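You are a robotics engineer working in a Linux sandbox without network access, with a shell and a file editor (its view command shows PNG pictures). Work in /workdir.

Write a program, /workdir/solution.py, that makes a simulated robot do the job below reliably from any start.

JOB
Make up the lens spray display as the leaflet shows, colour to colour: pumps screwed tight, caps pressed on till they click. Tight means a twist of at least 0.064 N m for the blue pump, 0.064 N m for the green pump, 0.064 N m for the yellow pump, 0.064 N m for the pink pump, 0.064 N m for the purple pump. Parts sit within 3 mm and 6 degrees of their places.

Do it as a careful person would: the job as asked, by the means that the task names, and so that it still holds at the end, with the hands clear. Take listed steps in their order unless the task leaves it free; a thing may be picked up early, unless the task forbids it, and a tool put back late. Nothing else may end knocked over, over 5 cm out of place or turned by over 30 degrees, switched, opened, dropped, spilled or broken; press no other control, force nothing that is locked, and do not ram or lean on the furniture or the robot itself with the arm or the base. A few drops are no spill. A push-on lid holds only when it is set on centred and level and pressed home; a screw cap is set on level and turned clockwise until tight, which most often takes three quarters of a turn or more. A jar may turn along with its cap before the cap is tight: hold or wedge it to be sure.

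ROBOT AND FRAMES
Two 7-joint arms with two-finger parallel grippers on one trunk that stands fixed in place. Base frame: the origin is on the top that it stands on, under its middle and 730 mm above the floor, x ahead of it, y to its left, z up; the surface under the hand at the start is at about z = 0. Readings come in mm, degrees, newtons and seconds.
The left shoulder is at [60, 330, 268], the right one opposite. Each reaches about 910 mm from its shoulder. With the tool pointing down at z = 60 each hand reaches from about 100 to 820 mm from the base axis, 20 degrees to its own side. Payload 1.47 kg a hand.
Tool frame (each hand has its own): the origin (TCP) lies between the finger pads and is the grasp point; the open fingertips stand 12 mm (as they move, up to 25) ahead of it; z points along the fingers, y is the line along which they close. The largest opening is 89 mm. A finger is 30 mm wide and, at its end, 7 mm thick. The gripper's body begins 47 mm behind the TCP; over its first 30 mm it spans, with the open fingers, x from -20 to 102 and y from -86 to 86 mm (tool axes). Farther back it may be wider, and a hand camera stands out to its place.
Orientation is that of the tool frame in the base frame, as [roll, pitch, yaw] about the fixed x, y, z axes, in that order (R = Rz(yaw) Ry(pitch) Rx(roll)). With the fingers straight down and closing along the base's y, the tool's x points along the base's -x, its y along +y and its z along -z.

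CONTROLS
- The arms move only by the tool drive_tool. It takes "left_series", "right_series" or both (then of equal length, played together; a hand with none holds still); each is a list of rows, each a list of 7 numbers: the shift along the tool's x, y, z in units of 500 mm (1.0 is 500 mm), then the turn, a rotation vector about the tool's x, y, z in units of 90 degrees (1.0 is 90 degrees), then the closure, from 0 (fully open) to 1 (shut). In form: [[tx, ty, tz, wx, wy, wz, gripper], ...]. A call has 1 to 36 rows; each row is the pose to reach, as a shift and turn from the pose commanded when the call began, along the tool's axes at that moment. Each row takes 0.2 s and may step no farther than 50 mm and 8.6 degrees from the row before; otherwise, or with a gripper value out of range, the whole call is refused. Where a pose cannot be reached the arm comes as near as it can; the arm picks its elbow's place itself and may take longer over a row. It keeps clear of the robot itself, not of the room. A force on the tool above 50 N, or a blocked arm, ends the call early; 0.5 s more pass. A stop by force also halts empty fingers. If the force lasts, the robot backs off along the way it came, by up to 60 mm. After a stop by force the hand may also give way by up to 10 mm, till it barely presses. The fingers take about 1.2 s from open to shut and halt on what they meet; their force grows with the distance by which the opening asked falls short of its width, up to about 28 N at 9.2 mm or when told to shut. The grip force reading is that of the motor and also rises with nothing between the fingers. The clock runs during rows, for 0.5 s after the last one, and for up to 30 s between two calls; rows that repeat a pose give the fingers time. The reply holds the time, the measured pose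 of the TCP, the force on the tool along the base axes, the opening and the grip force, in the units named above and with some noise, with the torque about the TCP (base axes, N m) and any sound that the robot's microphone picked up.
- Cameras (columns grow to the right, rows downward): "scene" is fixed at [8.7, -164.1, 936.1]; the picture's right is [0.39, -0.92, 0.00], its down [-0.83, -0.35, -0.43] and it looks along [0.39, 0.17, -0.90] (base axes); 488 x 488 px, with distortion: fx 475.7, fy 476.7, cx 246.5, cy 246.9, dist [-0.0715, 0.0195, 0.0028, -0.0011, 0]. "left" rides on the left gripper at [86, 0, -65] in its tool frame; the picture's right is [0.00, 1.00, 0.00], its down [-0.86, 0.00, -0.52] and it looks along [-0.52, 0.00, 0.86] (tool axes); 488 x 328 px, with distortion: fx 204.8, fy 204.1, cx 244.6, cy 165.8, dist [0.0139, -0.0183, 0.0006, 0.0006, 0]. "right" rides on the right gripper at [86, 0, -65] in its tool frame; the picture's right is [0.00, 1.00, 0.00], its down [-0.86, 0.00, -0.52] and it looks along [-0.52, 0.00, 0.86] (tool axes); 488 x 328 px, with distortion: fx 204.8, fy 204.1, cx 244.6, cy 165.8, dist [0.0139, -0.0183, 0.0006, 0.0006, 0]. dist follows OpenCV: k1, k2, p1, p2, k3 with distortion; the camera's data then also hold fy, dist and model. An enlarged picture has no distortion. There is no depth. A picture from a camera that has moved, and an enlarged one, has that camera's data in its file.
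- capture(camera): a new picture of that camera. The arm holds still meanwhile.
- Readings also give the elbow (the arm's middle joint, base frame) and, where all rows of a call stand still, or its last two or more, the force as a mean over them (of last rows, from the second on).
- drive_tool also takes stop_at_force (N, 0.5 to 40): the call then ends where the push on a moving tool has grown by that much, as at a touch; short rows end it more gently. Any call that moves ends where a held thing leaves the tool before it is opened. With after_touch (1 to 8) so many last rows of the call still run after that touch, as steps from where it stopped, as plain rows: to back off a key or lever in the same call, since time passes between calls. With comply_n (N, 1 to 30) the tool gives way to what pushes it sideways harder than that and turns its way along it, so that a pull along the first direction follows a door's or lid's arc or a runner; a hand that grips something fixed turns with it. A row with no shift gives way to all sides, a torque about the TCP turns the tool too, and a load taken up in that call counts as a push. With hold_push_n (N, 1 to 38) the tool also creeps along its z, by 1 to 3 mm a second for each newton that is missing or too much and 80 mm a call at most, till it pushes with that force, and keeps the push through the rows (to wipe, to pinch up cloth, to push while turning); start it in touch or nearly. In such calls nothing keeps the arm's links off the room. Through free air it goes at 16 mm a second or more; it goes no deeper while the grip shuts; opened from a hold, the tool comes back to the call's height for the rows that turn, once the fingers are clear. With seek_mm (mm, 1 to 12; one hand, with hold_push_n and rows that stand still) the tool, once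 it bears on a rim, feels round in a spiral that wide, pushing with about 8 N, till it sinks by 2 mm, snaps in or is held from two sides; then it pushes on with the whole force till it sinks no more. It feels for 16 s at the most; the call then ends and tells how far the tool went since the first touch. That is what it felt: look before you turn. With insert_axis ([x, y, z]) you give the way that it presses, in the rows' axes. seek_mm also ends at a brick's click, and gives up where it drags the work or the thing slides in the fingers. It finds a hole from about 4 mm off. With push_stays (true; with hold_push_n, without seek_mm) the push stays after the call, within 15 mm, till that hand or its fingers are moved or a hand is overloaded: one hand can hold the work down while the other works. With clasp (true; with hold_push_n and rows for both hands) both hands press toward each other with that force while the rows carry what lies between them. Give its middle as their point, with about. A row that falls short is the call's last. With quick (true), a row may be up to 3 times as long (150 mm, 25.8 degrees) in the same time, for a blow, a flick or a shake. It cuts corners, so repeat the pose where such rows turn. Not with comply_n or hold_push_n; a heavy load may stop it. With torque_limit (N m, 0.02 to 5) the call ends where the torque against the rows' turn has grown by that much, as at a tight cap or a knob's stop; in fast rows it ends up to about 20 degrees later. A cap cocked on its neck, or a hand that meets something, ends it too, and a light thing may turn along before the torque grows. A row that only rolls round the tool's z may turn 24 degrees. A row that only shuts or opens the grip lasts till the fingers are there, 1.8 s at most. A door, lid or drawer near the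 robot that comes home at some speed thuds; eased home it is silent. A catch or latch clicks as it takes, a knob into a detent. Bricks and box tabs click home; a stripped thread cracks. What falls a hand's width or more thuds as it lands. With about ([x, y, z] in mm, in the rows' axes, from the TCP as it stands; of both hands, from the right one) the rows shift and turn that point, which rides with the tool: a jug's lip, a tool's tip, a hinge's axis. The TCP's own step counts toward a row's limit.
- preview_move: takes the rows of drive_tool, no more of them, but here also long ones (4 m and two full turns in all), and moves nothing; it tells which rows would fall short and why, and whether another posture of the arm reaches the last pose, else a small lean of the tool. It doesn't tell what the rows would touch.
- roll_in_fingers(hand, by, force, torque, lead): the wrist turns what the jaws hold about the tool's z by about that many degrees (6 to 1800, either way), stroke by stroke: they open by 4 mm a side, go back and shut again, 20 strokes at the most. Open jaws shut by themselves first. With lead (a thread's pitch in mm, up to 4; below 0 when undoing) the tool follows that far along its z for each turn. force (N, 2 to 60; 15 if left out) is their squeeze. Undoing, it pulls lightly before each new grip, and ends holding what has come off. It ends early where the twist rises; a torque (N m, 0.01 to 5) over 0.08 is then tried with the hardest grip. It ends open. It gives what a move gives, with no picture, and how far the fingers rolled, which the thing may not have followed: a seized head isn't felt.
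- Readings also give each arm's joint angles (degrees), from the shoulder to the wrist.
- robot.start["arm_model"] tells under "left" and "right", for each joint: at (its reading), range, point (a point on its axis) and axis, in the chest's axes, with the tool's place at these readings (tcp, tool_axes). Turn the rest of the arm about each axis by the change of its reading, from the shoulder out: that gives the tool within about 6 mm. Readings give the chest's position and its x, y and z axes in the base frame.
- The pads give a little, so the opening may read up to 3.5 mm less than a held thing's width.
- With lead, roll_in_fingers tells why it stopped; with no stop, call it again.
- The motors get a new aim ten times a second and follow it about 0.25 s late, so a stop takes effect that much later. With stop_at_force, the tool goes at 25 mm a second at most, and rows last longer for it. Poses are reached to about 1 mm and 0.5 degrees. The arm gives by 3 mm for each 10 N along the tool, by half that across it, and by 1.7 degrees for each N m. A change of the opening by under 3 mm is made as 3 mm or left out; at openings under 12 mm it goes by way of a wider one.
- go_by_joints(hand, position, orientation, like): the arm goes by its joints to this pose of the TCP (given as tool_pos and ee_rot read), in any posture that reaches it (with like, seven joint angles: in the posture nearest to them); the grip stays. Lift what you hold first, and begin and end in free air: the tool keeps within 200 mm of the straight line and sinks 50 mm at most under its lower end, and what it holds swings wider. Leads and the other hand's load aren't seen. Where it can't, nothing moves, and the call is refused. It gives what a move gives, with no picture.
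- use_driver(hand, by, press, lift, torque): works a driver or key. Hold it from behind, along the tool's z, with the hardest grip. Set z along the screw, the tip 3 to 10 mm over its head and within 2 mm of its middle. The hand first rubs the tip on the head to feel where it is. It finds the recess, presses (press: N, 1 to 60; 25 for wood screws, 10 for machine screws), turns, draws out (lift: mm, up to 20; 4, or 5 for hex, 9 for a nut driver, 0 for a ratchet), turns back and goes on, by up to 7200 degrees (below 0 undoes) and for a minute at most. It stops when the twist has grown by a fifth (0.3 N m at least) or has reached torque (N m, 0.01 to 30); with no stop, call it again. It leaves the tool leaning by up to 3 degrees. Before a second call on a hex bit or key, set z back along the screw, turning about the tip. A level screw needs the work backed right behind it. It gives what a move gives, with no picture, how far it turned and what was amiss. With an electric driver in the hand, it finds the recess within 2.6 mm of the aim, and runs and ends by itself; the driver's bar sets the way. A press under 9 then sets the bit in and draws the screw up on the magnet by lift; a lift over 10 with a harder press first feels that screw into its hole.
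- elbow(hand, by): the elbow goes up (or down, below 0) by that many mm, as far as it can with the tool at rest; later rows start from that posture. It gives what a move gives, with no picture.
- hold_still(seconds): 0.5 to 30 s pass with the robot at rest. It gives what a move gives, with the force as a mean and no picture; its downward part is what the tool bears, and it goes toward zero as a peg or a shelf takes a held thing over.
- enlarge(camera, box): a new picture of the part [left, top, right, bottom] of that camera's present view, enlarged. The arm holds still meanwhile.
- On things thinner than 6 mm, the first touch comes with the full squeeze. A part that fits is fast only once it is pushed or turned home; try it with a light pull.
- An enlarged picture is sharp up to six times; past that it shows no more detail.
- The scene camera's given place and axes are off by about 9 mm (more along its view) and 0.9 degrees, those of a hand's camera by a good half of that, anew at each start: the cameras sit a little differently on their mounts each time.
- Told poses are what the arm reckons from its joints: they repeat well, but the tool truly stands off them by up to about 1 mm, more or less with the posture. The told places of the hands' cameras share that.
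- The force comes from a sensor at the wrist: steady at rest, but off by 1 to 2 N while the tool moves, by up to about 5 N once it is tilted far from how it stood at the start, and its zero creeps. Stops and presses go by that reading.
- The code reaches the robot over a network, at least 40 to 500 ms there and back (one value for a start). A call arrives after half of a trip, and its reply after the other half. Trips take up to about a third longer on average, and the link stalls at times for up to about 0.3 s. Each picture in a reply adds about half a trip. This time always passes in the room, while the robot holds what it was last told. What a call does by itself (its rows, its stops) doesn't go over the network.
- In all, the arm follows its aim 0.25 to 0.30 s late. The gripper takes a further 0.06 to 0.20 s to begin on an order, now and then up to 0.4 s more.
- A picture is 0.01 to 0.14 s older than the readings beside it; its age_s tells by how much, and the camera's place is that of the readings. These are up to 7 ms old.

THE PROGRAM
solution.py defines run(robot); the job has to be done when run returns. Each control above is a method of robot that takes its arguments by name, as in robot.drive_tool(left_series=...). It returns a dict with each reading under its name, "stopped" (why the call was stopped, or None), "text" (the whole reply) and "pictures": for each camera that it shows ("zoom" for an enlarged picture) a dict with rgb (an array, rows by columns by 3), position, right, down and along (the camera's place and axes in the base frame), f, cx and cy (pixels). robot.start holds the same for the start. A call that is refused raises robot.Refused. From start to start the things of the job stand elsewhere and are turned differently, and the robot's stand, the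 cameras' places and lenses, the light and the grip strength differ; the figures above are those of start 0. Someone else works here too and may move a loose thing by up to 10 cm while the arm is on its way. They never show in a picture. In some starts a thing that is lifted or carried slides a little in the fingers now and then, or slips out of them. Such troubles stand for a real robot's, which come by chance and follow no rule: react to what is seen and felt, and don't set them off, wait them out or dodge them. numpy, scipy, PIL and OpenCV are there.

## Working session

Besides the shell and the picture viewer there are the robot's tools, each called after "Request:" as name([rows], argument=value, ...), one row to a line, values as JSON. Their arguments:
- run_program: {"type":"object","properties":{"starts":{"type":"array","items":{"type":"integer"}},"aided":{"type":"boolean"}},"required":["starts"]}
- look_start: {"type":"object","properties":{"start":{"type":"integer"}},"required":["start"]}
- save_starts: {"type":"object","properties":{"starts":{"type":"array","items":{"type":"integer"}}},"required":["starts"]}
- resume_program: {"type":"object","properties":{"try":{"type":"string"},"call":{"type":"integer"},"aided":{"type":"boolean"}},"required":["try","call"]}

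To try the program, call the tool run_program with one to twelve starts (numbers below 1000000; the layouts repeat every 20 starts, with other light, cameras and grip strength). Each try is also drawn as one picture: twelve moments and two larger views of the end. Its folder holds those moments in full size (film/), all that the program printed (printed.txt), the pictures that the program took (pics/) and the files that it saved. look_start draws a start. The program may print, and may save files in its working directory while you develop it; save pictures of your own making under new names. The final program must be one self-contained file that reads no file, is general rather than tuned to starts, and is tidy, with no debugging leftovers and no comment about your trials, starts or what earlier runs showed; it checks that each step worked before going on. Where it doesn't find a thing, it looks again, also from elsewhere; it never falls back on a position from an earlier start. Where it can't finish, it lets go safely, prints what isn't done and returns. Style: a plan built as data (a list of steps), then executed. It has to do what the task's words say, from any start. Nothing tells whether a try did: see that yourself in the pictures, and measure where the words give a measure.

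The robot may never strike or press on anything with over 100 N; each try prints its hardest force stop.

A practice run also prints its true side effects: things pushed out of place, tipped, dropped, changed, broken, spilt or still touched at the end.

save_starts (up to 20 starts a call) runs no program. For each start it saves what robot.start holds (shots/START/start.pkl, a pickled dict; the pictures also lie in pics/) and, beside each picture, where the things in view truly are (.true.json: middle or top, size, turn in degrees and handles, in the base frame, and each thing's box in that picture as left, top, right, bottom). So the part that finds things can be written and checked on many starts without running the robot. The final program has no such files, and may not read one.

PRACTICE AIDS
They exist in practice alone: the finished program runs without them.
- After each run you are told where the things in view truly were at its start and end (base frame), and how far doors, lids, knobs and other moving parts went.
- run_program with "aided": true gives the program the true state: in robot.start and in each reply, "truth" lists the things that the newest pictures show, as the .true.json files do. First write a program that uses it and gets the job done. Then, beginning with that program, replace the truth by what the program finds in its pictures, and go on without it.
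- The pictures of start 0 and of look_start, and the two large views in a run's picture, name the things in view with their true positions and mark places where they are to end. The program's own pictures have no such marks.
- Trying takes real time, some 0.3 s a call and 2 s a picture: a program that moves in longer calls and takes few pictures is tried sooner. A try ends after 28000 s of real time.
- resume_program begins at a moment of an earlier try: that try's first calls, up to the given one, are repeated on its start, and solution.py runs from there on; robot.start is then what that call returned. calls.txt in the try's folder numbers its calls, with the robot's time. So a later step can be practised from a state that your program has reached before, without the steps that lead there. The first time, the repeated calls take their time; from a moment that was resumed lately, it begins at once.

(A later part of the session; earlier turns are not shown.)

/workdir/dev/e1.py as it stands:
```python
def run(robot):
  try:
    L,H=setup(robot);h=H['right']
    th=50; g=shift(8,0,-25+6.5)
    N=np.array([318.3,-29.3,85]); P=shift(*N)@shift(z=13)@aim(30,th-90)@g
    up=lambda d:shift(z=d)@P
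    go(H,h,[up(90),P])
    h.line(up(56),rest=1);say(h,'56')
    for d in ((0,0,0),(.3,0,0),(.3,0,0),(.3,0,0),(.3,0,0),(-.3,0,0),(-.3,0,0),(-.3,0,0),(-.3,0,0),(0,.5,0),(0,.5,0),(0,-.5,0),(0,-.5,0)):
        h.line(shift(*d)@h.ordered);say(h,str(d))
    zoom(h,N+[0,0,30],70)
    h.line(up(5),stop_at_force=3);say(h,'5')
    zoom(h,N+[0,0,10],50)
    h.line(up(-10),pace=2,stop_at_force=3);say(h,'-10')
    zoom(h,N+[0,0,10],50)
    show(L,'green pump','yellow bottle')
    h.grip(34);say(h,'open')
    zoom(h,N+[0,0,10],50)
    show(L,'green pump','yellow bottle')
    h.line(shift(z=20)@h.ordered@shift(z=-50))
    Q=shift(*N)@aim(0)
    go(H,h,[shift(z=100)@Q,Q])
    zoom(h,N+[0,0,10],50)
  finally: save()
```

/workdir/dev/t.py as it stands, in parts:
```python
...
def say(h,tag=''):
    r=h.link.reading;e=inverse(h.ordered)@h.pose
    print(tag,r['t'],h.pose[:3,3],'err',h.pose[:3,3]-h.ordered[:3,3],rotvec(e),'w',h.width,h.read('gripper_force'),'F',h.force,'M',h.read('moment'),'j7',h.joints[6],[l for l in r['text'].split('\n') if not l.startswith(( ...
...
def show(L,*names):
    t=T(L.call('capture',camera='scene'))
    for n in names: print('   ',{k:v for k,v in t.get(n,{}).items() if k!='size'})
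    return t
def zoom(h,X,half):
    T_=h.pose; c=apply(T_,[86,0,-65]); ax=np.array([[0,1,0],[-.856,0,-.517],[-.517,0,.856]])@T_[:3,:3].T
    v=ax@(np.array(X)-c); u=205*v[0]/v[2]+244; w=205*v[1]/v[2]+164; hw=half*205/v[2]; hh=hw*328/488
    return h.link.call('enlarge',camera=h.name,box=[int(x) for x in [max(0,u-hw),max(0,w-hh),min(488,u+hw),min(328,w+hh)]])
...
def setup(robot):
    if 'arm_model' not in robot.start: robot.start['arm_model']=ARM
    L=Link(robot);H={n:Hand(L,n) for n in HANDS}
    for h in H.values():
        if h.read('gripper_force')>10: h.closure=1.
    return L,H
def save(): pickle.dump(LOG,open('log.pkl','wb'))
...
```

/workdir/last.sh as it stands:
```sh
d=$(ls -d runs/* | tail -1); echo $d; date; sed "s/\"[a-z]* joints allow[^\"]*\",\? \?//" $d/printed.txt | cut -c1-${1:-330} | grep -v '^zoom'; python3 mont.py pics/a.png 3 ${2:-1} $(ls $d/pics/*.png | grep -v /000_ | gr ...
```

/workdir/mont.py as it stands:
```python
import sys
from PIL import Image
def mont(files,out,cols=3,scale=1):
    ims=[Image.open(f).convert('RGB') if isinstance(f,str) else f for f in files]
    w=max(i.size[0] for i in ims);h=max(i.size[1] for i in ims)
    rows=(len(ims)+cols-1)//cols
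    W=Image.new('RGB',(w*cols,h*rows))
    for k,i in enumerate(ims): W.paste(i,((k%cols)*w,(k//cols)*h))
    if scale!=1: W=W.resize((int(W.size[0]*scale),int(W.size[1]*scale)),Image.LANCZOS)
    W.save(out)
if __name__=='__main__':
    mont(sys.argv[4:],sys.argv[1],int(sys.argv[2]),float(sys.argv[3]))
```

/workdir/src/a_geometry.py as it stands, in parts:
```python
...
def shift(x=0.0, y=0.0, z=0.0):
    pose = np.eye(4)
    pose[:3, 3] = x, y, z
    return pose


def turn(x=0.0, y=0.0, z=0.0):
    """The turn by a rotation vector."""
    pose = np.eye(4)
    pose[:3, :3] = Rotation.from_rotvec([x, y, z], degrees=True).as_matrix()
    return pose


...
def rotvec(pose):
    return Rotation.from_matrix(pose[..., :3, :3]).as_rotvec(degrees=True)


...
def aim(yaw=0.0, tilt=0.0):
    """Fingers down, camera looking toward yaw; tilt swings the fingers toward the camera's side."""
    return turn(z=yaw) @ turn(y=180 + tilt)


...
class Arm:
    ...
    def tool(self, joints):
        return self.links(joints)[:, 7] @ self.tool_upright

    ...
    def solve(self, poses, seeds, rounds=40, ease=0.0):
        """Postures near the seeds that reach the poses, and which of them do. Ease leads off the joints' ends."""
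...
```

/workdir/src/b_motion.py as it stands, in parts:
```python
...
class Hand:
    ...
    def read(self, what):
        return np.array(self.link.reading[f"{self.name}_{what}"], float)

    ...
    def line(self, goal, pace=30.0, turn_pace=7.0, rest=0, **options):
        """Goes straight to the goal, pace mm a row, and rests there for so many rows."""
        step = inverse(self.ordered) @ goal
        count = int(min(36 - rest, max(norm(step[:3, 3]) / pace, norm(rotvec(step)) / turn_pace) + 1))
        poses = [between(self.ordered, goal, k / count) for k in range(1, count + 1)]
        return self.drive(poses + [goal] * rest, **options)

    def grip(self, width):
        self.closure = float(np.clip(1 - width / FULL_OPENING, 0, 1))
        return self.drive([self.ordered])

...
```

Request:
resume_program(try="runs/008_start2", call=28, aided=true)

```text
start 2: the program crashed; ended at 50 s after 0 calls; force stops 0; side effects: green pump is still touched; picture: runs/009_start2/film.png
truly, at the start (base frame, mm): counter block middle [330.0, -30.0, 14.0], turned -90.0 degrees; blue bottle middle [401.0, 178.0, 39.0], turned 44.0 degrees; green bottle middle [108.0, 142.0, 39.0], turned -178.0 degrees; yellow bottle middle [348.0, 221.0, 39.0], turned -76.0 degrees; pink bottle middle [445.0, 262.0, 39.0], turned 110.0 degrees; purple bottle middle [246.0, 195.0, 39.0], turned -147.0 degrees; header card middle [330.0, -253.0, 83.0], turned 0.0 degrees; blue pump middle [156.0, 211.0, 12.0], turned -24.0 degrees; blue cap middle [436.0, -311.0, 12.0], turned 51.0 degrees; green pump middle [171.0, -241.0, 12.0], turned 77.0 degrees; green cap middle [281.0, -195.0, 12.0], turned 25.0 degrees; yellow pump middle [234.0, -15.0, 12.0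], turned 3.0 degrees; yellow cap middle [243.0, 59.0, 12.0], turned -6.0 degrees; pink pump middle [410.0, 94.0, 12.0], turned -69.0 degrees; pink cap middle [154.0, -59.0, 12.0], turned 90.0 degrees; purple pump middle [106.0, -30.0, 12.0], turned -89.0 degrees
truly, at the end (base frame, mm): counter block middle [330.0, -30.0, 14.0], turned -90.0 degrees; blue bottle middle [401.0, 178.0, 39.0], turned 44.0 degrees; yellow bottle middle [318.0, -30.0, 47.0], turned -90.0 degrees; pink bottle middle [445.0, 262.0, 39.0], turned 110.0 degrees; purple bottle middle [246.0, 195.0, 39.0], turned -147.0 degrees; header card middle [330.0, -253.0, 83.0], turned 0.0 degrees; blue pump middle [156.0, 211.0, 12.0], turned -24.0 degrees; blue cap middle [436.0, -311.0, 12.0], turned 51.0 degrees; green pump middle [170.0, -240.0, 211.0], turned 59.0 degrees; green cap middle [281.0, -195.0, 12.0], turned 25.0 degrees; yellow pump middle [234.0, -15.0, 12.0], turned 3.0 degrees; yellow cap middle [243.0, 59.0, 12.0], turned -6.0 degrees; pink pump middle [410.0, 94.0, 12.0], turned -69.0 degrees; pink cap middle [154.0, -59.0, 12.0], turned 90.0 degrees; purple pump middle [106.0, -30.0, 12.0], turned -89.0 degrees; purple cap middle [164.0, 289.0, 12.0], turned 177.0 degrees
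Traceback (most recent call last):
  File "solution.py", line 504, in run
    go(H,h,[up(90),P])
    ~~^^^^^^^^^^^^^^^^
  File "solution.py", line 483, in go
    P=S.postures(poses,h.joints);t1=time.time()
  File "solution.py", line 295, in postures
    joints, reached = self.arm.solve(poses[0], seeds, rounds=28, ease=0.12)
                      ~~~~~~~~~~~~~~^^^^^^^^^^^^^^^^^^^^^^^^^^^^^^^^^^^^^^^
  File "solution.py", line 179, in solve
    np.radians(rotvec(poses @ tool.transpose(0, 2, 1)))]
               ~~~~~~^^^^^^^^^^^^^^^^^^^^^^^^^^^^^^^^^
  File "solution.py", line 48, in rotvec
    return Rotation.from_matrix(pose[..., :3, :3]).as_rotvec(degrees=True)
           ~~~~~~~~~~~~~~~~~~~~^^^^^^^^^^^^^^^^^^^
  File "scipy/spatial/transform/_rotation.pyx", line 1143, in scipy.spatial.transform._rotation.Rotation.from_matrix
ValueError: Non-positive determinant (left-handed or null coordinate frame) in rotation matrix 0: [[ 53592.96 -63902.12  69535.16]
 [ -6783.68   8087.84  -8801.2 ]
 [ 34884.59 -41594.07  45262.34]].
```

```bash
cd /workdir; bash last.sh 260
```

```text
runs/009_start2
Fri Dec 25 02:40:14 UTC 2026
Traceback (most recent call last):
  File "solution.py", line 504, in run
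    go(H,h,[up(90),P])
    ~~^^^^^^^^^^^^^^^^
  File "solution.py", line 483, in go
    P=S.postures(poses,h.joints);t1=time.time()
  File "solution.py", line 295, in postures
    joints, reached = self.arm.solve(poses[0], seeds, rounds=28, ease=0.12)
                      ~~~~~~~~~~~~~~^^^^^^^^^^^^^^^^^^^^^^^^^^^^^^^^^^^^^^^
  File "solution.py", line 179, in solve
    np.radians(rotvec(poses @ tool.transpose(0, 2, 1)))]
               ~~~~~~^^^^^^^^^^^^^^^^^^^^^^^^^^^^^^^^^
  File "solution.py", line 48, in rotvec
    return Rotation.from_matrix(pose[..., :3, :3]).as_rotvec(degrees=True)
           ~~~~~~~~~~~~~~~~~~~~^^^^^^^^^^^^^^^^^^^
  File "scipy/spatial/transform/_rotation.pyx", line 1143, in scipy.spatial.transform._rotation.Rotation.from_matrix
ValueError: Non-positive determinant (left-handed or null coordinate frame) in rotation matrix 0: [[ 53592.96 -63902.12  69535.16]
 [ -6783.68   8087.84  -8801.2 ]
 [ 34884.59 -41594.07  45262.34]].ls: cannot access 'runs/009_start2/pics/*.png': No such file or directory
Traceback (most recent call last):
  File "/workdir/mont.py", line 12, in <module>
    mont(sys.argv[4:],sys.argv[1],int(sys.argv[2]),float(sys.argv[3]))
    ~~~~^^^^^^^^^^^^^^^^^^^^^^^^^^^^^^^^^^^^^^^^^^^^^^^^^^^^^^^^^^^^^^
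  File "/workdir/mont.py", line 5, in mont
    w=max(i.size[0] for i in ims);h=max(i.size[1] for i in ims)
ValueError: max() iterable argument is empty
```

View /workdir/pics/a.png

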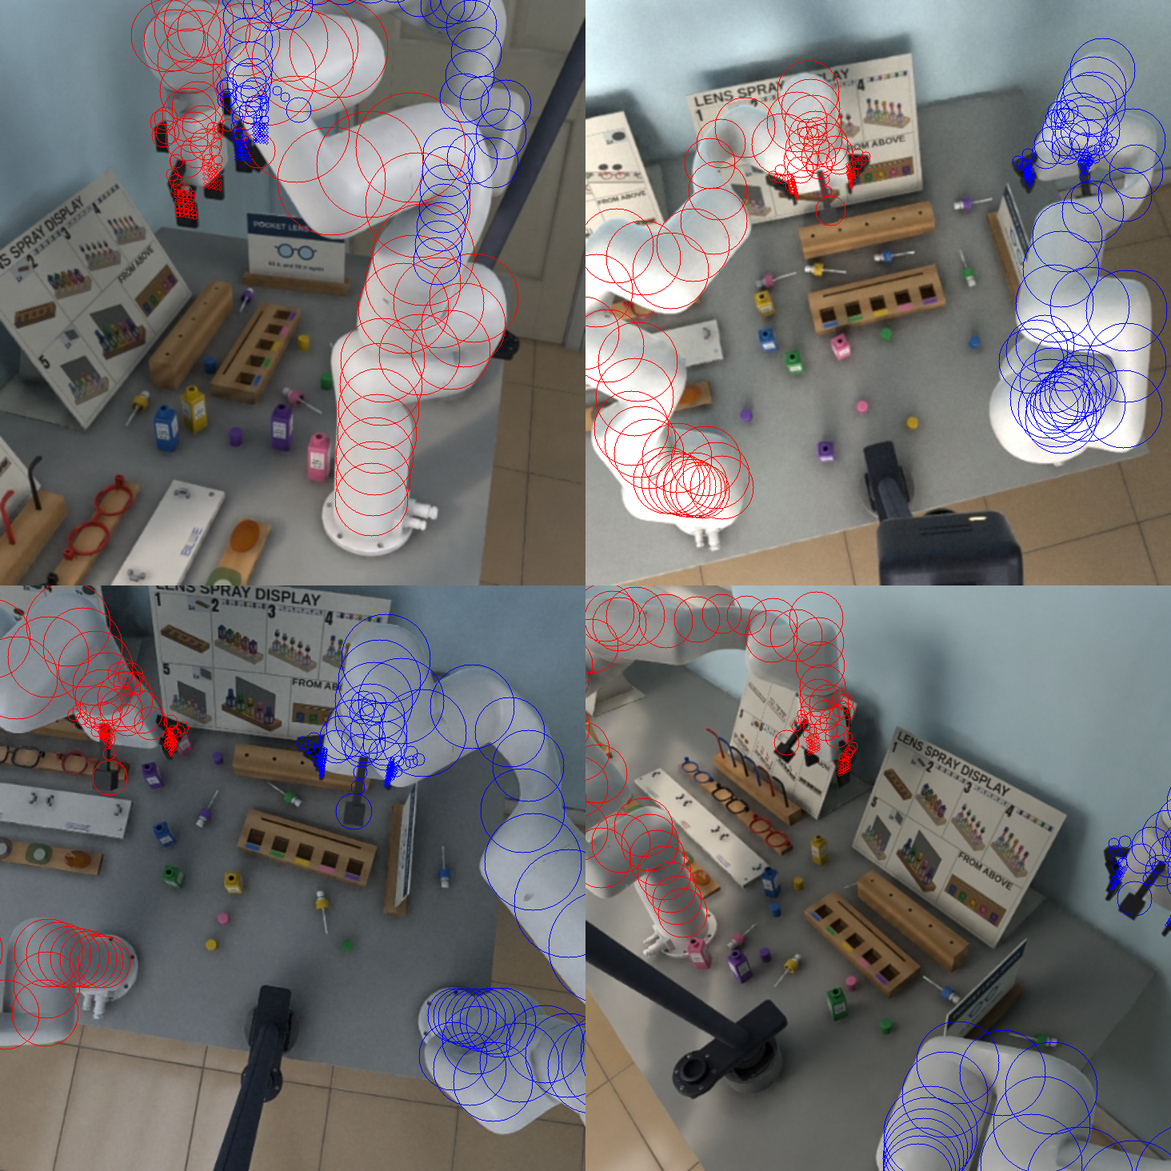

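```bash
cd /workdir; python3 - <<'E'
s=open('src/a_geometry.py').read()
s=s.replace("rotvec(poses @ tool.transpose(0, 2, 1))","rotvec(poses[..., :3, :3] @ tool[:, :3, :3].transpose(0, 2, 1))")
open('src/a_geometry.py','w').write(s)
E
cat > dev/fake.py <<'E'
import pickle,sys,numpy as np,copy
class Fake:
    class Refused(Exception): pass
    def __init__(s,g,start):
        s.g=g;s.start=start;s.r={k:v for k,v in start.items() if k not in('pictures','arm_model')}
        s.arm={h:g['Arm'](start['arm_model'][h],g['shift'](*start['chest position'])) for h in('left','right')}
        s.r['t']=0;s.r['text']='';s.r['stopped']=None
    def set(s,h,q):
        T=s.arm[h].tool(np.array([q]))[0];s.r[h+'_joint angles']=list(q);s.r[h+'_tool_pos']=list(T[:3,3]);s.r[h+'_ee_rot']=list(s.g['Rotation'].from_matrix(T[:3,:3]).as_euler('xyz',degrees=True))
    def go_by_joints(s,hand,position,orientation,like):
        s.r['t']+=1+abs(np.array(like)-s.r[hand+'_joint angles']).max()/60;s.set(hand,like);return dict(s.r)
    def drive_tool(s,**k):
        g=s.g
        for h in('left','right'):
            if h+'_series' in k:
                q=np.array([s.r[h+'_joint angles']]);T0=s.arm[h].tool(q)[0];prev=np.eye(4)
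                assert len(k[h+'_series'])<=36
                for row in k[h+'_series']:
                    D=g['shift'](*np.array(row[:3])*500)@g['turn'](*np.array(row[3:6])*90);st=g['inverse'](prev)@D;prev=D
                    assert g['norm'](st[:3,3])<=50 and (g['norm'](g['rotvec'](st))<=8.6 or g['norm'](g['rotvec'](st)[:2])<1e-6)
                    q,ok=s.arm[h].solve(T0@D,q,rounds=4);s.r['t']+=.2
                s.set(h,q[0]);s.r[h+'_gripper_width']=89*(1-row[6])
        s.r['t']+=.7;return dict(s.r)
    def capture(s,**k): return {}
    def enlarge(s,**k): return {}
    def hold_still(s,**k): return dict(s.r)
if __name__=='__main__':
    g={};exec(open('solution.py').read(),g)
    st=pickle.load(open('shots/2/start.pkl','rb'))
    if len(sys.argv)>1: st.update(pickle.load(open(sys.argv[1],'rb'))[int(sys.argv[2])][2])
    g['save']=lambda:0
    g['run'](Fake(g,st))
E
cat src/a_geometry.py src/b_motion.py dev/t.py dev/e1.py > solution.py; python3 dev/fake.py runs/008_start2/log.pkl 8 | cut -c1-150 | grep -v '^('
```

```text
plan 16 2 0.03205370903015137 0.0194094181060791
   like [  67.84  -34.95  -18.03  164.18  -68.08   24.32 -102.63] got [0. 0. 0. 0. 0. 0. 0.]
swing 4.835532239780663 [302.69 -38.31 197.03] err [0. 0. 0.] [-0.  0. -0.] w 22.7 25.8 F [-0.2  0.3 -0.2] M [-0.03 -0.03  0.03] j7 -102.6319343868397
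56 6.135532239780663 [302.69 -38.31 163.03] err [-0. -0.  0.] [ 0.  0. -0.] w 0.0 25.8 F [-0.2  0.3 -0.2] M [-0.03 -0.03  0.03] j7 -89.3334007956363 [
5 18.93553223978065 [302.69 -38.31 112.03] err [-0.  0.  0.] [ 0.  0. -0.] w 0.0 25.8 F [-0.2  0.3 -0.2] M [-0.03 -0.03  0.03] j7 -59.57432184481651 [
-10 21.235532239780643 [302.69 -38.31  97.03] err [-0.  0.  0.] [ 0.  0. -0.] w 0.0 25.8 F [-0.2  0.3 -0.2] M [-0.03 -0.03  0.03] j7 -51.0645343268656
    {}
    {}
open 22.13553223978064 [302.69 -38.31  97.03] err [-0.  0.  0.] [ 0.  0. -0.] w 34.00000000000001 25.8 F [-0.2  0.3 -0.2] M [-0.03 -0.03  0.03] j7 -51
    {}
    {}
plan 21 2 0.025643587112426758 0.005851268768310547
   like [  68.18  -11.62  -18.2   136.14   -4.4    54.99 -127.14] got [0. 0. 0. 0. 0. 0. 0.]
swing 25.659660792149747 [318.3 -29.3 185. ] err [0. 0. 0.] [ 0. -0.  0.] w 34.00000000000001 25.8 F [-0.2  0.3 -0.2] M [-0.03 -0.03  0.03] j7 -127.14
```

Request:
resume_program(try="runs/008_start2", call=28, aided=true)

```text
start 2: the program ran to its end; ended at 86 s after 27 calls; force stops 0; side effects: none; picture: runs/010_start2/film.png
truly, at the start (base frame, mm): counter block middle [330.0, -30.0, 14.0], turned -90.0 degrees; blue bottle middle [401.0, 178.0, 39.0], turned 44.0 degrees; green bottle middle [108.0, 142.0, 39.0], turned -178.0 degrees; yellow bottle middle [348.0, 221.0, 39.0], turned -76.0 degrees; pink bottle middle [445.0, 262.0, 39.0], turned 110.0 degrees; purple bottle middle [246.0, 195.0, 39.0], turned -147.0 degrees; header card middle [330.0, -253.0, 83.0], turned 0.0 degrees; blue pump middle [156.0, 211.0, 12.0], turned -24.0 degrees; blue cap middle [436.0, -311.0, 12.0], turned 51.0 degrees; green pump middle [171.0, -241.0, 12.0], turned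 77.0 degrees; green cap middle [281.0, -195.0, 12.0], turned 25.0 degrees; yellow pump middle [234.0, -15.0, 12.0], turned 3.0 degrees; yellow cap middle [243.0, 59.0, 12.0], turned -6.0 degrees; pink pump middle [410.0, 94.0, 12.0], turned -69.0 degrees; pink cap middle [154.0, -59.0, 12.0], turned 90.0 degrees; purple pump middle [106.0, -30.0, 12.0], turned -89.0 degrees
truly, at the end (base frame, mm): counter block middle [330.0, -30.0, 14.0], turned -90.0 degrees; blue bottle middle [401.0, 178.0, 39.0], turned 44.0 degrees; yellow bottle middle [318.0, -30.0, 47.0], turned -90.0 degrees; pink bottle middle [445.0, 262.0, 39.0], turned 110.0 degrees; purple bottle middle [246.0, 195.0, 39.0], turned -147.0 degrees; header card middle [330.0, -253.0, 83.0], turned 0.0 degrees; blue pump middle [156.0, 211.0, 12.0], turned -24.0 degrees; blue cap middle [436.0, -311.0, 12.0], turned 51.0 degrees; green pump middle [317.0, -31.0, 67.0], turned -150.0 degrees; green cap middle [281.0, -195.0, 12.0], turned 25.0 degrees; yellow pump middle [234.0, -15.0, 12.0], turned 3.0 degrees; yellow cap middle [243.0, 59.0, 12.0], turned -6.0 degrees; pink pump middle [410.0, 94.0, 12.0], turned -69.0 degrees; pink cap middle [154.0, -59.0, 12.0], turned 90.0 degrees; purple pump middle [106.0, -30.0, 12.0], turned -89.0 degrees; purple cap middle [164.0, 289.0, 12.0], turned 177.0 degrees
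19 -0.29  0.17] [ 0.1  0.  -0. ] w 22.7 25.6 F [-0.4 -0.6  0.5] M [0.05 0.   0.03] j7 -89.9 []
(-0.3, 0, 0) 64.1 [303.7 -38.6 163.2] err [ 0.11 -0.29  0.17] [ 0.1  0.  -0. ] w 22.7 26.1 F [-0.4 -0.6  0.4] M [ 0.05 -0.01  0.04] j7 -89.9 []
(-0.3, 0, 0) 65.3 [303.7 -38.6 163.2] err [ 0.41 -0.29  0.17] [ 0.1  0.  -0. ] w 22.7 25.5 F [-0.3 -0.6  0.4] M [0.05 0.01 0.04] j7 -89.9 []
(-0.3, 0, 0) 66.4 [302.8 -38.2 163.3] err [-0.19  0.11  0.27] [ 0.1  0.  -0. ] w 22.7 25.5 F [-0.3 -0.7  0.3] M [ 0.06 -0.01  0.04] j7 -89.8 []
(-0.3, 0, 0) 67.6 [302.8 -38.2 163.3] err [0.11 0.11 0.27] [ 0.1  0.  -0. ] w 22.7 25.6 F [-0.3 -0.7  0.3] M [ 0.07 -0.01  0.04] j7 -89.8 []
(0, 0.5, 0) 68.6 [302.8 -38.2 163.3] err [ 0.11 -0.39  0.27] [0.1 0.  0. ] w 22.7 25.6 F [-0.1 -0.8  0.4] M [0.07 0.01 0.06] j7 -89.8 []
(0, 0.5, 0) 69.7 [302.9 -37.2 163.2] err [0.21 0.11 0.17] [ 0.1  0.  -0. ] w 22.7 26.3 F [-0.5 -0.6  0.3] M [ 0.05 -0.03  0.02] j7 -89.6 []
(0, -0.5, 0) 70.7 [303.  -37.2 163.2] err [0.31 0.61 0.17] [ 0.1  0.  -0. ] w 22.7 25.9 F [-0.5 -0.6  0.3] M [ 0.06 -0.03  0.02] j7 -89.6 []
(0, -0.5, 0) 71.8 [303.1 -38.2 163.1] err [0.41 0.11 0.07] [ 0.1  0.  -0. ] w 22.7 26.5 F [-0.4 -0.4  0.5] M [0.02 0.   0.01] j7 -89.8 []
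5 75.2 [302.7 -37.8 112.5] err [0.01 0.51 0.47] [-0.  0. -0.] w 22.7 26.3 F [-0.1 -0.4  1. ] M [-0.01  0.06  0.02] j7 -59.4 []
-10 77.6 [303.  -37.8 107.7] err [0. 0. 0.] [0. 0. 0.] w 22.7 26.0 F [-0.2 -0.6  0.7] M [0.04 0.02 0.04] j7 -56.6 ["stopped in row 5 (right hand): the force on the tool changed by as much as was asked; the commanded pose now lies on the row's line, as far along as the tool got"]
    {'name': 'green pump', 'centre': [319.0, -29.0, 78.0], 'yaw': -150.0, 'tilt': 0, 'foot_top_z': [37.0, 119.0]}
    {'name': 'yellow bottle', 'centre': [318.0, -30.0, 47.0], 'yaw': -90.0, 'tilt': 0, 'foot_top_z': [8.0, 85.0]}
open 80.0 [303.  -37.9 107.7] err [ 0.  -0.1  0. ] [0. 0. 0.] w 33.9 0.1 F [-0.1 -0.5  0.3] M [0.05 0.01 0.04] j7 -56.6 []
    {'name': 'green pump', 'centre': [317.0, -31.0, 67.0], 'yaw': -150.0, 'tilt': 0, 'foot_top_z': [26.0, 108.0]}
    {'name': 'yellow bottle', 'centre': [318.0, -30.0, 47.0], 'yaw': -90.0, 'tilt': 0, 'foot_top_z': [8.0, 85.0]}
plan 21 2 0.04559516906738281 0.009121894836425781
   like [  68.18  -11.62  -18.2   136.14   -4.4    54.99 -127.14] got [-1.48  0.22  1.5  -0.14  0.3   0.01 -0.06]
swing 85.1 [318.2 -29.  184.7] err [-0.1  0.3 -0.3] [0.1 0.  0.1] w 33.9 0.1 F [ 0.2 -0.3  0.5] M [0.05 0.02 0.  ] j7 -127.2 []
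```

```bash
cd /workdir; bash last.sh 230
```

```text
runs/010_start2
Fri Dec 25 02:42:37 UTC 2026
plan 16 2 0.10217452049255371 0.07463741302490234
   like [  67.84  -34.95  -18.03  164.18  -68.08   24.32 -102.63] got [-2.34  0.35  2.13  0.22  1.48 -1.22 -1.07]
swing 55.9 [303.  -38.4 197.5] err [ 0.31 -0.09  0.47] [-0.03 -0.   -0.15] w 22.7 26.2 F [-0.4 -0.1  0.6] M [ 0.01  0.   -0.01] j7 -103.7 []
56 57.4 [303.  -38.3 163.3] err [0.31 0.01 0.27] [ 0.1  0.  -0. ] w 22.7 25.3 F [-0.5 -0.5  0.5] M [ 0.04 -0.01  0.02] j7 -89.8 []
(0, 0, 0) 58.5 [302.9 -38.3 163.4] err [0.21 0.01 0.37] [0.1 0.  0. ] w 22.7 26.1 F [-0.6 -0.6  0.4] M [ 0.05 -0.03  0.02] j7 -89.9 []
(0.3, 0, 0) 59.6 [302.9 -38.3 163.4] err [-0.09  0.01  0.37] [ 0.1  0.  -0. ] w 22.7 25.9 F [-0.5 -0.5  0.4] M [ 0.04 -0.01  0.03] j7 -89.9 []
(0.3, 0, 0) 60.7 [302.9 -38.3 163.4] err [-0.39  0.01  0.37] [ 0.1  0.  -0. ] w 22.7 26.4 F [-0.5 -0.5  0.5] M [ 0.03 -0.01  0.02] j7 -89.9 []
(0.3, 0, 0) 61.8 [303.7 -38.6 163.2] err [ 0.11 -0.29  0.17] [ 0.1  0.  -0. ] w 22.7 25.4 F [-0.3 -0.7  0.4] M [0.06 0.   0.05] j7 -89.9 []
(0.3, 0, 0) 62.9 [303.7 -38.6 163.2] err [-0.19 -0.29  0.17] [ 0.1  0.  -0. ] w 22.7 25.6 F [-0.4 -0.6  0.5] M [0.05 0.   0.03] j7 -89.9 []
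(-0.3, 0, 0) 64.1 [303.7 -38.6 163.2] err [ 0.11 -0.29  0.17] [ 0.1  0.  -0. ] w 22.7 26.1 F [-0.4 -0.6  0.4] M [ 0.05 -0.01  0.04] j7 -89.9 []
(-0.3, 0, 0) 65.3 [303.7 -38.6 163.2] err [ 0.41 -0.29  0.17] [ 0.1  0.  -0. ] w 22.7 25.5 F [-0.3 -0.6  0.4] M [0.05 0.01 0.04] j7 -89.9 []
(-0.3, 0, 0) 66.4 [302.8 -38.2 163.3] err [-0.19  0.11  0.27] [ 0.1  0.  -0. ] w 22.7 25.5 F [-0.3 -0.7  0.3] M [ 0.06 -0.01  0.04] j7 -89.8 []
(-0.3, 0, 0) 67.6 [302.8 -38.2 163.3] err [0.11 0.11 0.27] [ 0.1  0.  -0. ] w 22.7 25.6 F [-0.3 -0.7  0.3] M [ 0.07 -0.01  0.04] j7 -89.8 []
(0, 0.5, 0) 68.6 [302.8 -38.2 163.3] err [ 0.11 -0.39  0.27] [0.1 0.  0. ] w 22.7 25.6 F [-0.1 -0.8  0.4] M [0.07 0.01 0.06] j7 -89.8 []
(0, 0.5, 0) 69.7 [302.9 -37.2 163.2] err [0.21 0.11 0.17] [ 0.1  0.  -0. ] w 22.7 26.3 F [-0.5 -0.6  0.3] M [ 0.05 -0.03  0.02] j7 -89.6 []
(0, -0.5, 0) 70.7 [303.  -37.2 163.2] err [0.31 0.61 0.17] [ 0.1  0.  -0. ] w 22.7 25.9 F [-0.5 -0.6  0.3] M [ 0.06 -0.03  0.02] j7 -89.6 []
(0, -0.5, 0) 71.8 [303.1 -38.2 163.1] err [0.41 0.11 0.07] [ 0.1  0.  -0. ] w 22.7 26.5 F [-0.4 -0.4  0.5] M [0.02 0.   0.01] j7 -89.8 []
5 75.2 [302.7 -37.8 112.5] err [0.01 0.51 0.47] [-0.  0. -0.] w 22.7 26.3 F [-0.1 -0.4  1. ] M [-0.01  0.06  0.02] j7 -59.4 []
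-10 77.6 [303.  -37.8 107.7] err [0. 0. 0.] [0. 0. 0.] w 22.7 26.0 F [-0.2 -0.6  0.7] M [0.04 0.02 0.04] j7 -56.6 ["stopped in row 5 (right hand): the force on the tool changed by as much as was asked; the commanded pose now lies 
    {'name': 'green pump', 'centre': [319.0, -29.0, 78.0], 'yaw': -150.0, 'tilt': 0, 'foot_top_z': [37.0, 119.0]}
    {'name': 'yellow bottle', 'centre': [318.0, -30.0, 47.0], 'yaw': -90.0, 'tilt': 0, 'foot_top_z': [8.0, 85.0]}
open 80.0 [303.  -37.9 107.7] err [ 0.  -0.1  0. ] [0. 0. 0.] w 33.9 0.1 F [-0.1 -0.5  0.3] M [0.05 0.01 0.04] j7 -56.6 []
    {'name': 'green pump', 'centre': [317.0, -31.0, 67.0], 'yaw': -150.0, 'tilt': 0, 'foot_top_z': [26.0, 108.0]}
    {'name': 'yellow bottle', 'centre': [318.0, -30.0, 47.0], 'yaw': -90.0, 'tilt': 0, 'foot_top_z': [8.0, 85.0]}
plan 21 2 0.04559516906738281 0.009121894836425781
   like [  68.18  -11.62  -18.2   136.14   -4.4    54.99 -127.14] got [-1.48  0.22  1.5  -0.14  0.3   0.01 -0.06]
swing 85.1 [318.2 -29.  184.7] err [-0.1  0.3 -0.3] [0.1 0.  0.1] w 33.9 0.1 F [ 0.2 -0.3  0.5] M [0.05 0.02 0.  ] j7 -127.2 []
```

View /workdir/pics/a.png

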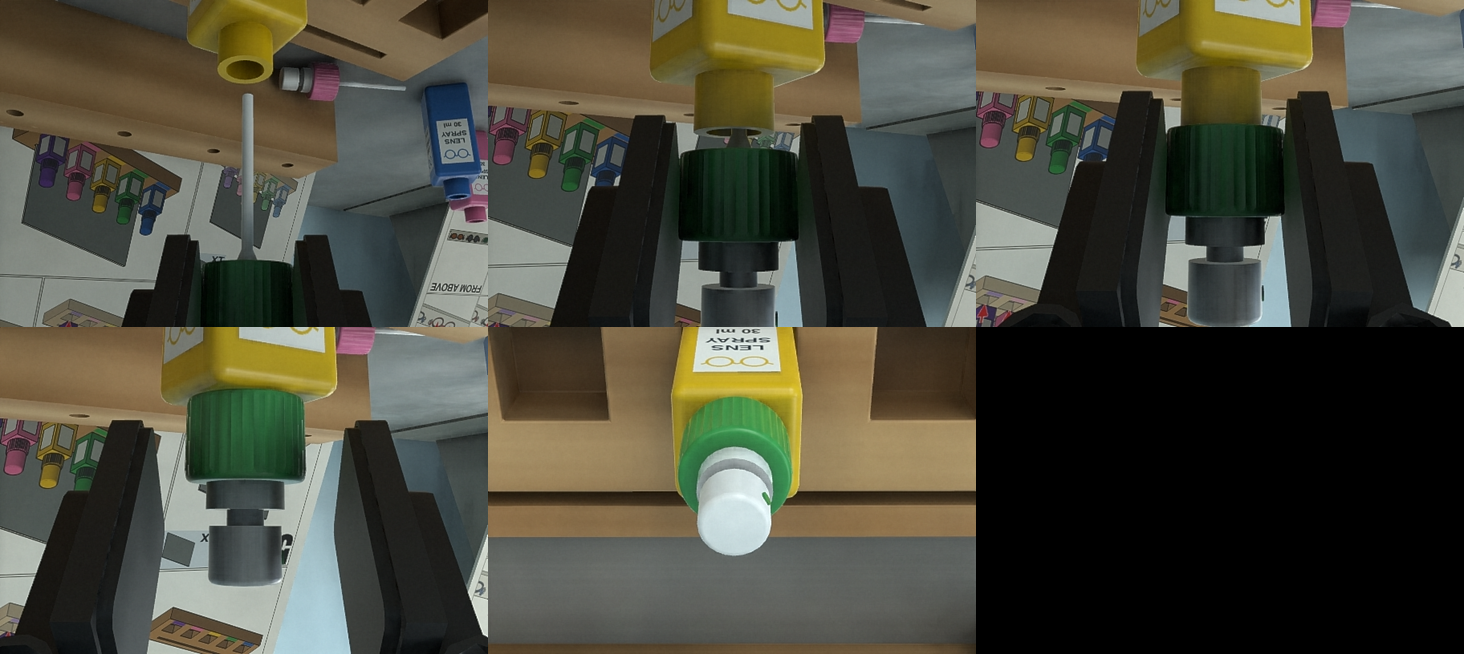

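```bash
cd /workdir; cat > dev/e1.py <<'E'
def run(robot):
  try:
    L,H=setup(robot);h=H['right']
    N=np.array([317.8,-29.8,85])
    Q=shift(N[0],N[1],102.5)@aim(0)
    h.line(Q,stop_at_force=4);say(h,'down')
    h.grip(0);say(h,'grip')
    t=lambda:show(L,'green pump','yellow bottle','counter block')
    t()
    for i in range(14):
        h.line(h.ordered@shift(z=.1)@turn(z=20),turn_pace=10,rest=2);say(h,f'{20*i+20}')
        if i%4==3: t()
        if abs(h.read('moment')[2])>.16: break
    t()
    zoom(h,N,50)
  finally: save()
E
cat src/a_geometry.py src/b_motion.py dev/t.py dev/e1.py > solution.py; tail -n 3 runs/010_start2/calls.txt
```

```text
53 82.6 s drive_tool
54 85.1 s go_by_joints
55 85.5 s enlarge
```

Request:
resume_program(try="runs/010_start2", call=54, aided=true)

```text
start 2: the program ran to its end; ended at 120 s after 22 calls; force stops 0; side effects: green pump is still touched; picture: runs/011_start2/film.png
truly, at the start (base frame, mm): counter block middle [330.0, -30.0, 14.0], turned -90.0 degrees; blue bottle middle [401.0, 178.0, 39.0], turned 44.0 degrees; green bottle middle [108.0, 142.0, 39.0], turned -178.0 degrees; yellow bottle middle [348.0, 221.0, 39.0], turned -76.0 degrees; pink bottle middle [445.0, 262.0, 39.0], turned 110.0 degrees; purple bottle middle [246.0, 195.0, 39.0], turned -147.0 degrees; header card middle [330.0, -253.0, 83.0], turned 0.0 degrees; blue pump middle [156.0, 211.0, 12.0], turned -24.0 degrees; blue cap middle [436.0, -311.0, 12.0], turned 51.0 degrees; green pump middle [171.0, -241.0, 12.0], turned 77.0 degrees; green cap middle [281.0, -195.0, 12.0], turned 25.0 degrees; yellow pump middle [234.0, -15.0, 12.0], turned 3.0 degrees; yellow cap middle [243.0, 59.0, 12.0], turned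 -6.0 degrees; pink pump middle [410.0, 94.0, 12.0], turned -69.0 degrees; pink cap middle [154.0, -59.0, 12.0], turned 90.0 degrees; purple pump middle [106.0, -30.0, 12.0], turned -89.0 degrees
truly, at the end (base frame, mm): counter block middle [330.0, -30.0, 14.0], turned -90.0 degrees; blue bottle middle [401.0, 178.0, 39.0], turned 44.0 degrees; green bottle middle [108.0, 142.0, 39.0], turned -178.0 degrees; yellow bottle middle [318.0, -30.0, 46.0], turned -92.0 degrees; pink bottle middle [445.0, 262.0, 39.0], turned 110.0 degrees; purple bottle middle [246.0, 195.0, 39.0], turned -147.0 degrees; header card middle [330.0, -253.0, 83.0], turned 0.0 degrees; blue pump middle [156.0, 211.0, 12.0], turned -24.0 degrees; green pump middle [318.0, -31.0, 67.0], turned -70.0 degrees; green cap middle [281.0, -195.0, 12.0], turned 25.0 degrees; yellow pump middle [234.0, -15.0, 12.0], turned 3.0 degrees; yellow cap middle [243.0, 59.0, 12.0], turned -6.0 degrees; pink pump middle [410.0, 94.0, 12.0], turned -69.0 degrees; pink cap middle [154.0, -59.0, 12.0], turned 90.0 degrees; purple pump middle [106.0, -30.0, 12.0], turned -89.0 degrees; purple cap middle [164.0, 289.0, 12.0], turned 177.0 degrees
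, 47.0], 'yaw': -90.0, 'tilt': 0, 'foot_top_z': [8.0, 85.0]}
    {'name': 'counter block', 'centre': [330.0, -30.0, 14.0], 'yaw': -90.0, 'tilt': 0, 'foot_top_z': [0.0, 28.0]}
100 101.2 [318.4 -29.9 102.4] err [ 0.6 -0.1  0.4] [ 0.1 -0.1 -0.1] w 22.7 25.9 F [-0.2 -0.2  0.5] M [ 0.02 -0.04  0.  ] j7 -30.3 []
120 103.0 [318.7 -29.6 102.3] err [0.9 0.2 0.4] [-0.  -0.1 -0.1] w 22.7 25.8 F [-0.3 -0.6  2.8] M [ 0.02 -0.03  0.  ] j7 -10.3 []
140 104.9 [318.1 -30.1 102.3] err [ 0.3 -0.3  0.5] [ 0.   0.1 -0.1] w 22.7 25.6 F [0.4 0.3 2.5] M [0.01 0.   0.01] j7 9.7 []
160 106.8 [318.2 -30.3 102.3] err [ 0.4 -0.5  0.6] [-0.2  0.1  0. ] w 22.7 25.3 F [ 0.  -0.4  3.4] M [-0.04  0.02  0.01] j7 29.9 []
    {'name': 'green pump', 'centre': [319.0, -30.0, 67.0], 'yaw': 50.0, 'tilt': 0, 'foot_top_z': [26.0, 108.0]}
    {'name': 'yellow bottle', 'centre': [318.0, -30.0, 46.0], 'yaw': -92.0, 'tilt': 0, 'foot_top_z': [8.0, 85.0]}
    {'name': 'counter block', 'centre': [330.0, -30.0, 14.0], 'yaw': -90.0, 'tilt': 0, 'foot_top_z': [0.0, 28.0]}
180 109.2 [317.8 -30.6 102.6] err [ 0.  -0.8  1. ] [ 0.1  0.2 -0.2] w 22.7 25.8 F [-0.1 -0.4  3.6] M [-0.04  0.02  0.01] j7 49.5 []
200 111.2 [317.6 -30.4 102.5] err [-0.2 -0.6  1. ] [-0.1  0.1 -0.3] w 22.7 26.0 F [-0.3 -0.4  3.7] M [-0.04  0.03  0.01] j7 69.5 []
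220 113.0 [317.8 -30.2 102.5] err [ 0.  -0.4  1.1] [ 0.1 -0.   0. ] w 22.7 25.7 F [-0.3 -0.4  3.7] M [0.   0.05 0.  ] j7 89.6 []
240 114.9 [317.6 -30.3 102.5] err [-0.2 -0.5  1.2] [-0.1  0.1  0. ] w 22.7 26.4 F [-0.1 -0.2  3.5] M [0.01 0.02 0.01] j7 109.5 []
    {'name': 'green pump', 'centre': [318.0, -31.0, 67.0], 'yaw': -30.0, 'tilt': 0, 'foot_top_z': [26.0, 108.0]}
    {'name': 'yellow bottle', 'centre': [318.0, -30.0, 46.0], 'yaw': -92.0, 'tilt': 0, 'foot_top_z': [8.0, 85.0]}
    {'name': 'counter block', 'centre': [330.0, -30.0, 14.0], 'yaw': -90.0, 'tilt': 0, 'foot_top_z': [0.0, 28.0]}
260 117.3 [317.9 -30.  102.1] err [ 0.1 -0.2  0.9] [-0.2  0.  -0.1] w 22.7 25.4 F [-0.1 -0.2  3.6] M [0.01 0.01 0.01] j7 129.2 []
280 119.3 [318.  -29.8 102.1] err [0.2 0.  1. ] [-0.2  0.   0. ] w 22.7 26.0 F [-0.4  0.   3.6] M [ 0.   -0.04  0.01] j7 149.3 []
    {'name': 'green pump', 'centre': [318.0, -31.0, 67.0], 'yaw': -70.0, 'tilt': 0, 'foot_top_z': [26.0, 108.0]}
    {'name': 'yellow bottle', 'centre': [318.0, -30.0, 46.0], 'yaw': -92.0, 'tilt': 0, 'foot_top_z': [8.0, 85.0]}
    {'name': 'counter block', 'centre': [330.0, -30.0, 14.0], 'yaw': -90.0, 'tilt': 0, 'foot_top_z': [0.0, 28.0]}
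```

```bash
cd /workdir; bash last.sh 230
```

```text
runs/011_start2
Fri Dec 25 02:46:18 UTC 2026
down 89.3 [318.5 -30.  102.3] err [ 0.7 -0.2 -0.2] [ 0.1 -0.1  0.1] w 33.9 0.1 F [ 0.1 -0.3  0.4] M [ 0.06  0.01 -0.01] j7 -129.7 []
grip 91.0 [318.4 -30.  102.4] err [ 0.6 -0.2 -0.1] [ 0.1 -0.1  0.1] w 22.7 26.3 F [ 0.  -0.2  0.5] M [ 0.04 -0.01  0.  ] j7 -129.7 []
    {'name': 'green pump', 'centre': [317.0, -30.0, 67.0], 'yaw': -150.0, 'tilt': 0, 'foot_top_z': [26.0, 108.0]}
    {'name': 'yellow bottle', 'centre': [318.0, -30.0, 47.0], 'yaw': -90.0, 'tilt': 0, 'foot_top_z': [8.0, 85.0]}
    {'name': 'counter block', 'centre': [330.0, -30.0, 14.0], 'yaw': -90.0, 'tilt': 0, 'foot_top_z': [0.0, 28.0]}
20 93.4 [318.3 -29.9 102.4] err [ 0.5 -0.1  0. ] [ 0.1 -0.1  0. ] w 22.7 26.2 F [ 0.  -0.2  0.3] M [0.04 0.   0.  ] j7 -109.8 []
40 95.2 [318.3 -29.9 102.4] err [ 0.5 -0.1  0.1] [ 0.1 -0.1 -0.1] w 22.7 26.0 F [-0.2 -0.1  0.5] M [ 0.03 -0.03  0.01] j7 -90.1 []
60 97.1 [318.3 -29.9 102.4] err [ 0.5 -0.1  0.2] [ 0.1 -0.1 -0.1] w 22.7 26.3 F [-0.2  0.   0.2] M [ 0.01 -0.04  0.  ] j7 -70.2 []
80 98.8 [318.3 -29.9 102.4] err [ 0.5 -0.1  0.3] [ 0.1 -0.1 -0.2] w 22.7 25.8 F [-0.1 -0.1  0.7] M [ 0.01 -0.01  0.  ] j7 -50.3 []
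    {'name': 'green pump', 'centre': [318.0, -29.0, 67.0], 'yaw': 130.0, 'tilt': 0, 'foot_top_z': [26.0, 108.0]}
    {'name': 'yellow bottle', 'centre': [318.0, -30.0, 47.0], 'yaw': -90.0, 'tilt': 0, 'foot_top_z': [8.0, 85.0]}
    {'name': 'counter block', 'centre': [330.0, -30.0, 14.0], 'yaw': -90.0, 'tilt': 0, 'foot_top_z': [0.0, 28.0]}
100 101.2 [318.4 -29.9 102.4] err [ 0.6 -0.1  0.4] [ 0.1 -0.1 -0.1] w 22.7 25.9 F [-0.2 -0.2  0.5] M [ 0.02 -0.04  0.  ] j7 -30.3 []
120 103.0 [318.7 -29.6 102.3] err [0.9 0.2 0.4] [-0.  -0.1 -0.1] w 22.7 25.8 F [-0.3 -0.6  2.8] M [ 0.02 -0.03  0.  ] j7 -10.3 []
140 104.9 [318.1 -30.1 102.3] err [ 0.3 -0.3  0.5] [ 0.   0.1 -0.1] w 22.7 25.6 F [0.4 0.3 2.5] M [0.01 0.   0.01] j7 9.7 []
160 106.8 [318.2 -30.3 102.3] err [ 0.4 -0.5  0.6] [-0.2  0.1  0. ] w 22.7 25.3 F [ 0.  -0.4  3.4] M [-0.04  0.02  0.01] j7 29.9 []
    {'name': 'green pump', 'centre': [319.0, -30.0, 67.0], 'yaw': 50.0, 'tilt': 0, 'foot_top_z': [26.0, 108.0]}
    {'name': 'yellow bottle', 'centre': [318.0, -30.0, 46.0], 'yaw': -92.0, 'tilt': 0, 'foot_top_z': [8.0, 85.0]}
    {'name': 'counter block', 'centre': [330.0, -30.0, 14.0], 'yaw': -90.0, 'tilt': 0, 'foot_top_z': [0.0, 28.0]}
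180 109.2 [317.8 -30.6 102.6] err [ 0.  -0.8  1. ] [ 0.1  0.2 -0.2] w 22.7 25.8 F [-0.1 -0.4  3.6] M [-0.04  0.02  0.01] j7 49.5 []
200 111.2 [317.6 -30.4 102.5] err [-0.2 -0.6  1. ] [-0.1  0.1 -0.3] w 22.7 26.0 F [-0.3 -0.4  3.7] M [-0.04  0.03  0.01] j7 69.5 []
220 113.0 [317.8 -30.2 102.5] err [ 0.  -0.4  1.1] [ 0.1 -0.   0. ] w 22.7 25.7 F [-0.3 -0.4  3.7] M [0.   0.05 0.  ] j7 89.6 []
240 114.9 [317.6 -30.3 102.5] err [-0.2 -0.5  1.2] [-0.1  0.1  0. ] w 22.7 26.4 F [-0.1 -0.2  3.5] M [0.01 0.02 0.01] j7 109.5 []
    {'name': 'green pump', 'centre': [318.0, -31.0, 67.0], 'yaw': -30.0, 'tilt': 0, 'foot_top_z': [26.0, 108.0]}
    {'name': 'yellow bottle', 'centre': [318.0, -30.0, 46.0], 'yaw': -92.0, 'tilt': 0, 'foot_top_z': [8.0, 85.0]}
    {'name': 'counter block', 'centre': [330.0, -30.0, 14.0], 'yaw': -90.0, 'tilt': 0, 'foot_top_z': [0.0, 28.0]}
260 117.3 [317.9 -30.  102.1] err [ 0.1 -0.2  0.9] [-0.2  0.  -0.1] w 22.7 25.4 F [-0.1 -0.2  3.6] M [0.01 0.01 0.01] j7 129.2 []
280 119.3 [318.  -29.8 102.1] err [0.2 0.  1. ] [-0.2  0.   0. ] w 22.7 26.0 F [-0.4  0.   3.6] M [ 0.   -0.04  0.01] j7 149.3 []
    {'name': 'green pump', 'centre': [318.0, -31.0, 67.0], 'yaw': -70.0, 'tilt': 0, 'foot_top_z': [26.0, 108.0]}
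    {'name': 'yellow bottle', 'centre': [318.0, -30.0, 46.0], 'yaw': -92.0, 'tilt': 0, 'foot_top_z': [8.0, 85.0]}
    {'name': 'counter block', 'centre': [330.0, -30.0, 14.0], 'yaw': -90.0, 'tilt': 0, 'foot_top_z': [0.0, 28.0]}
```

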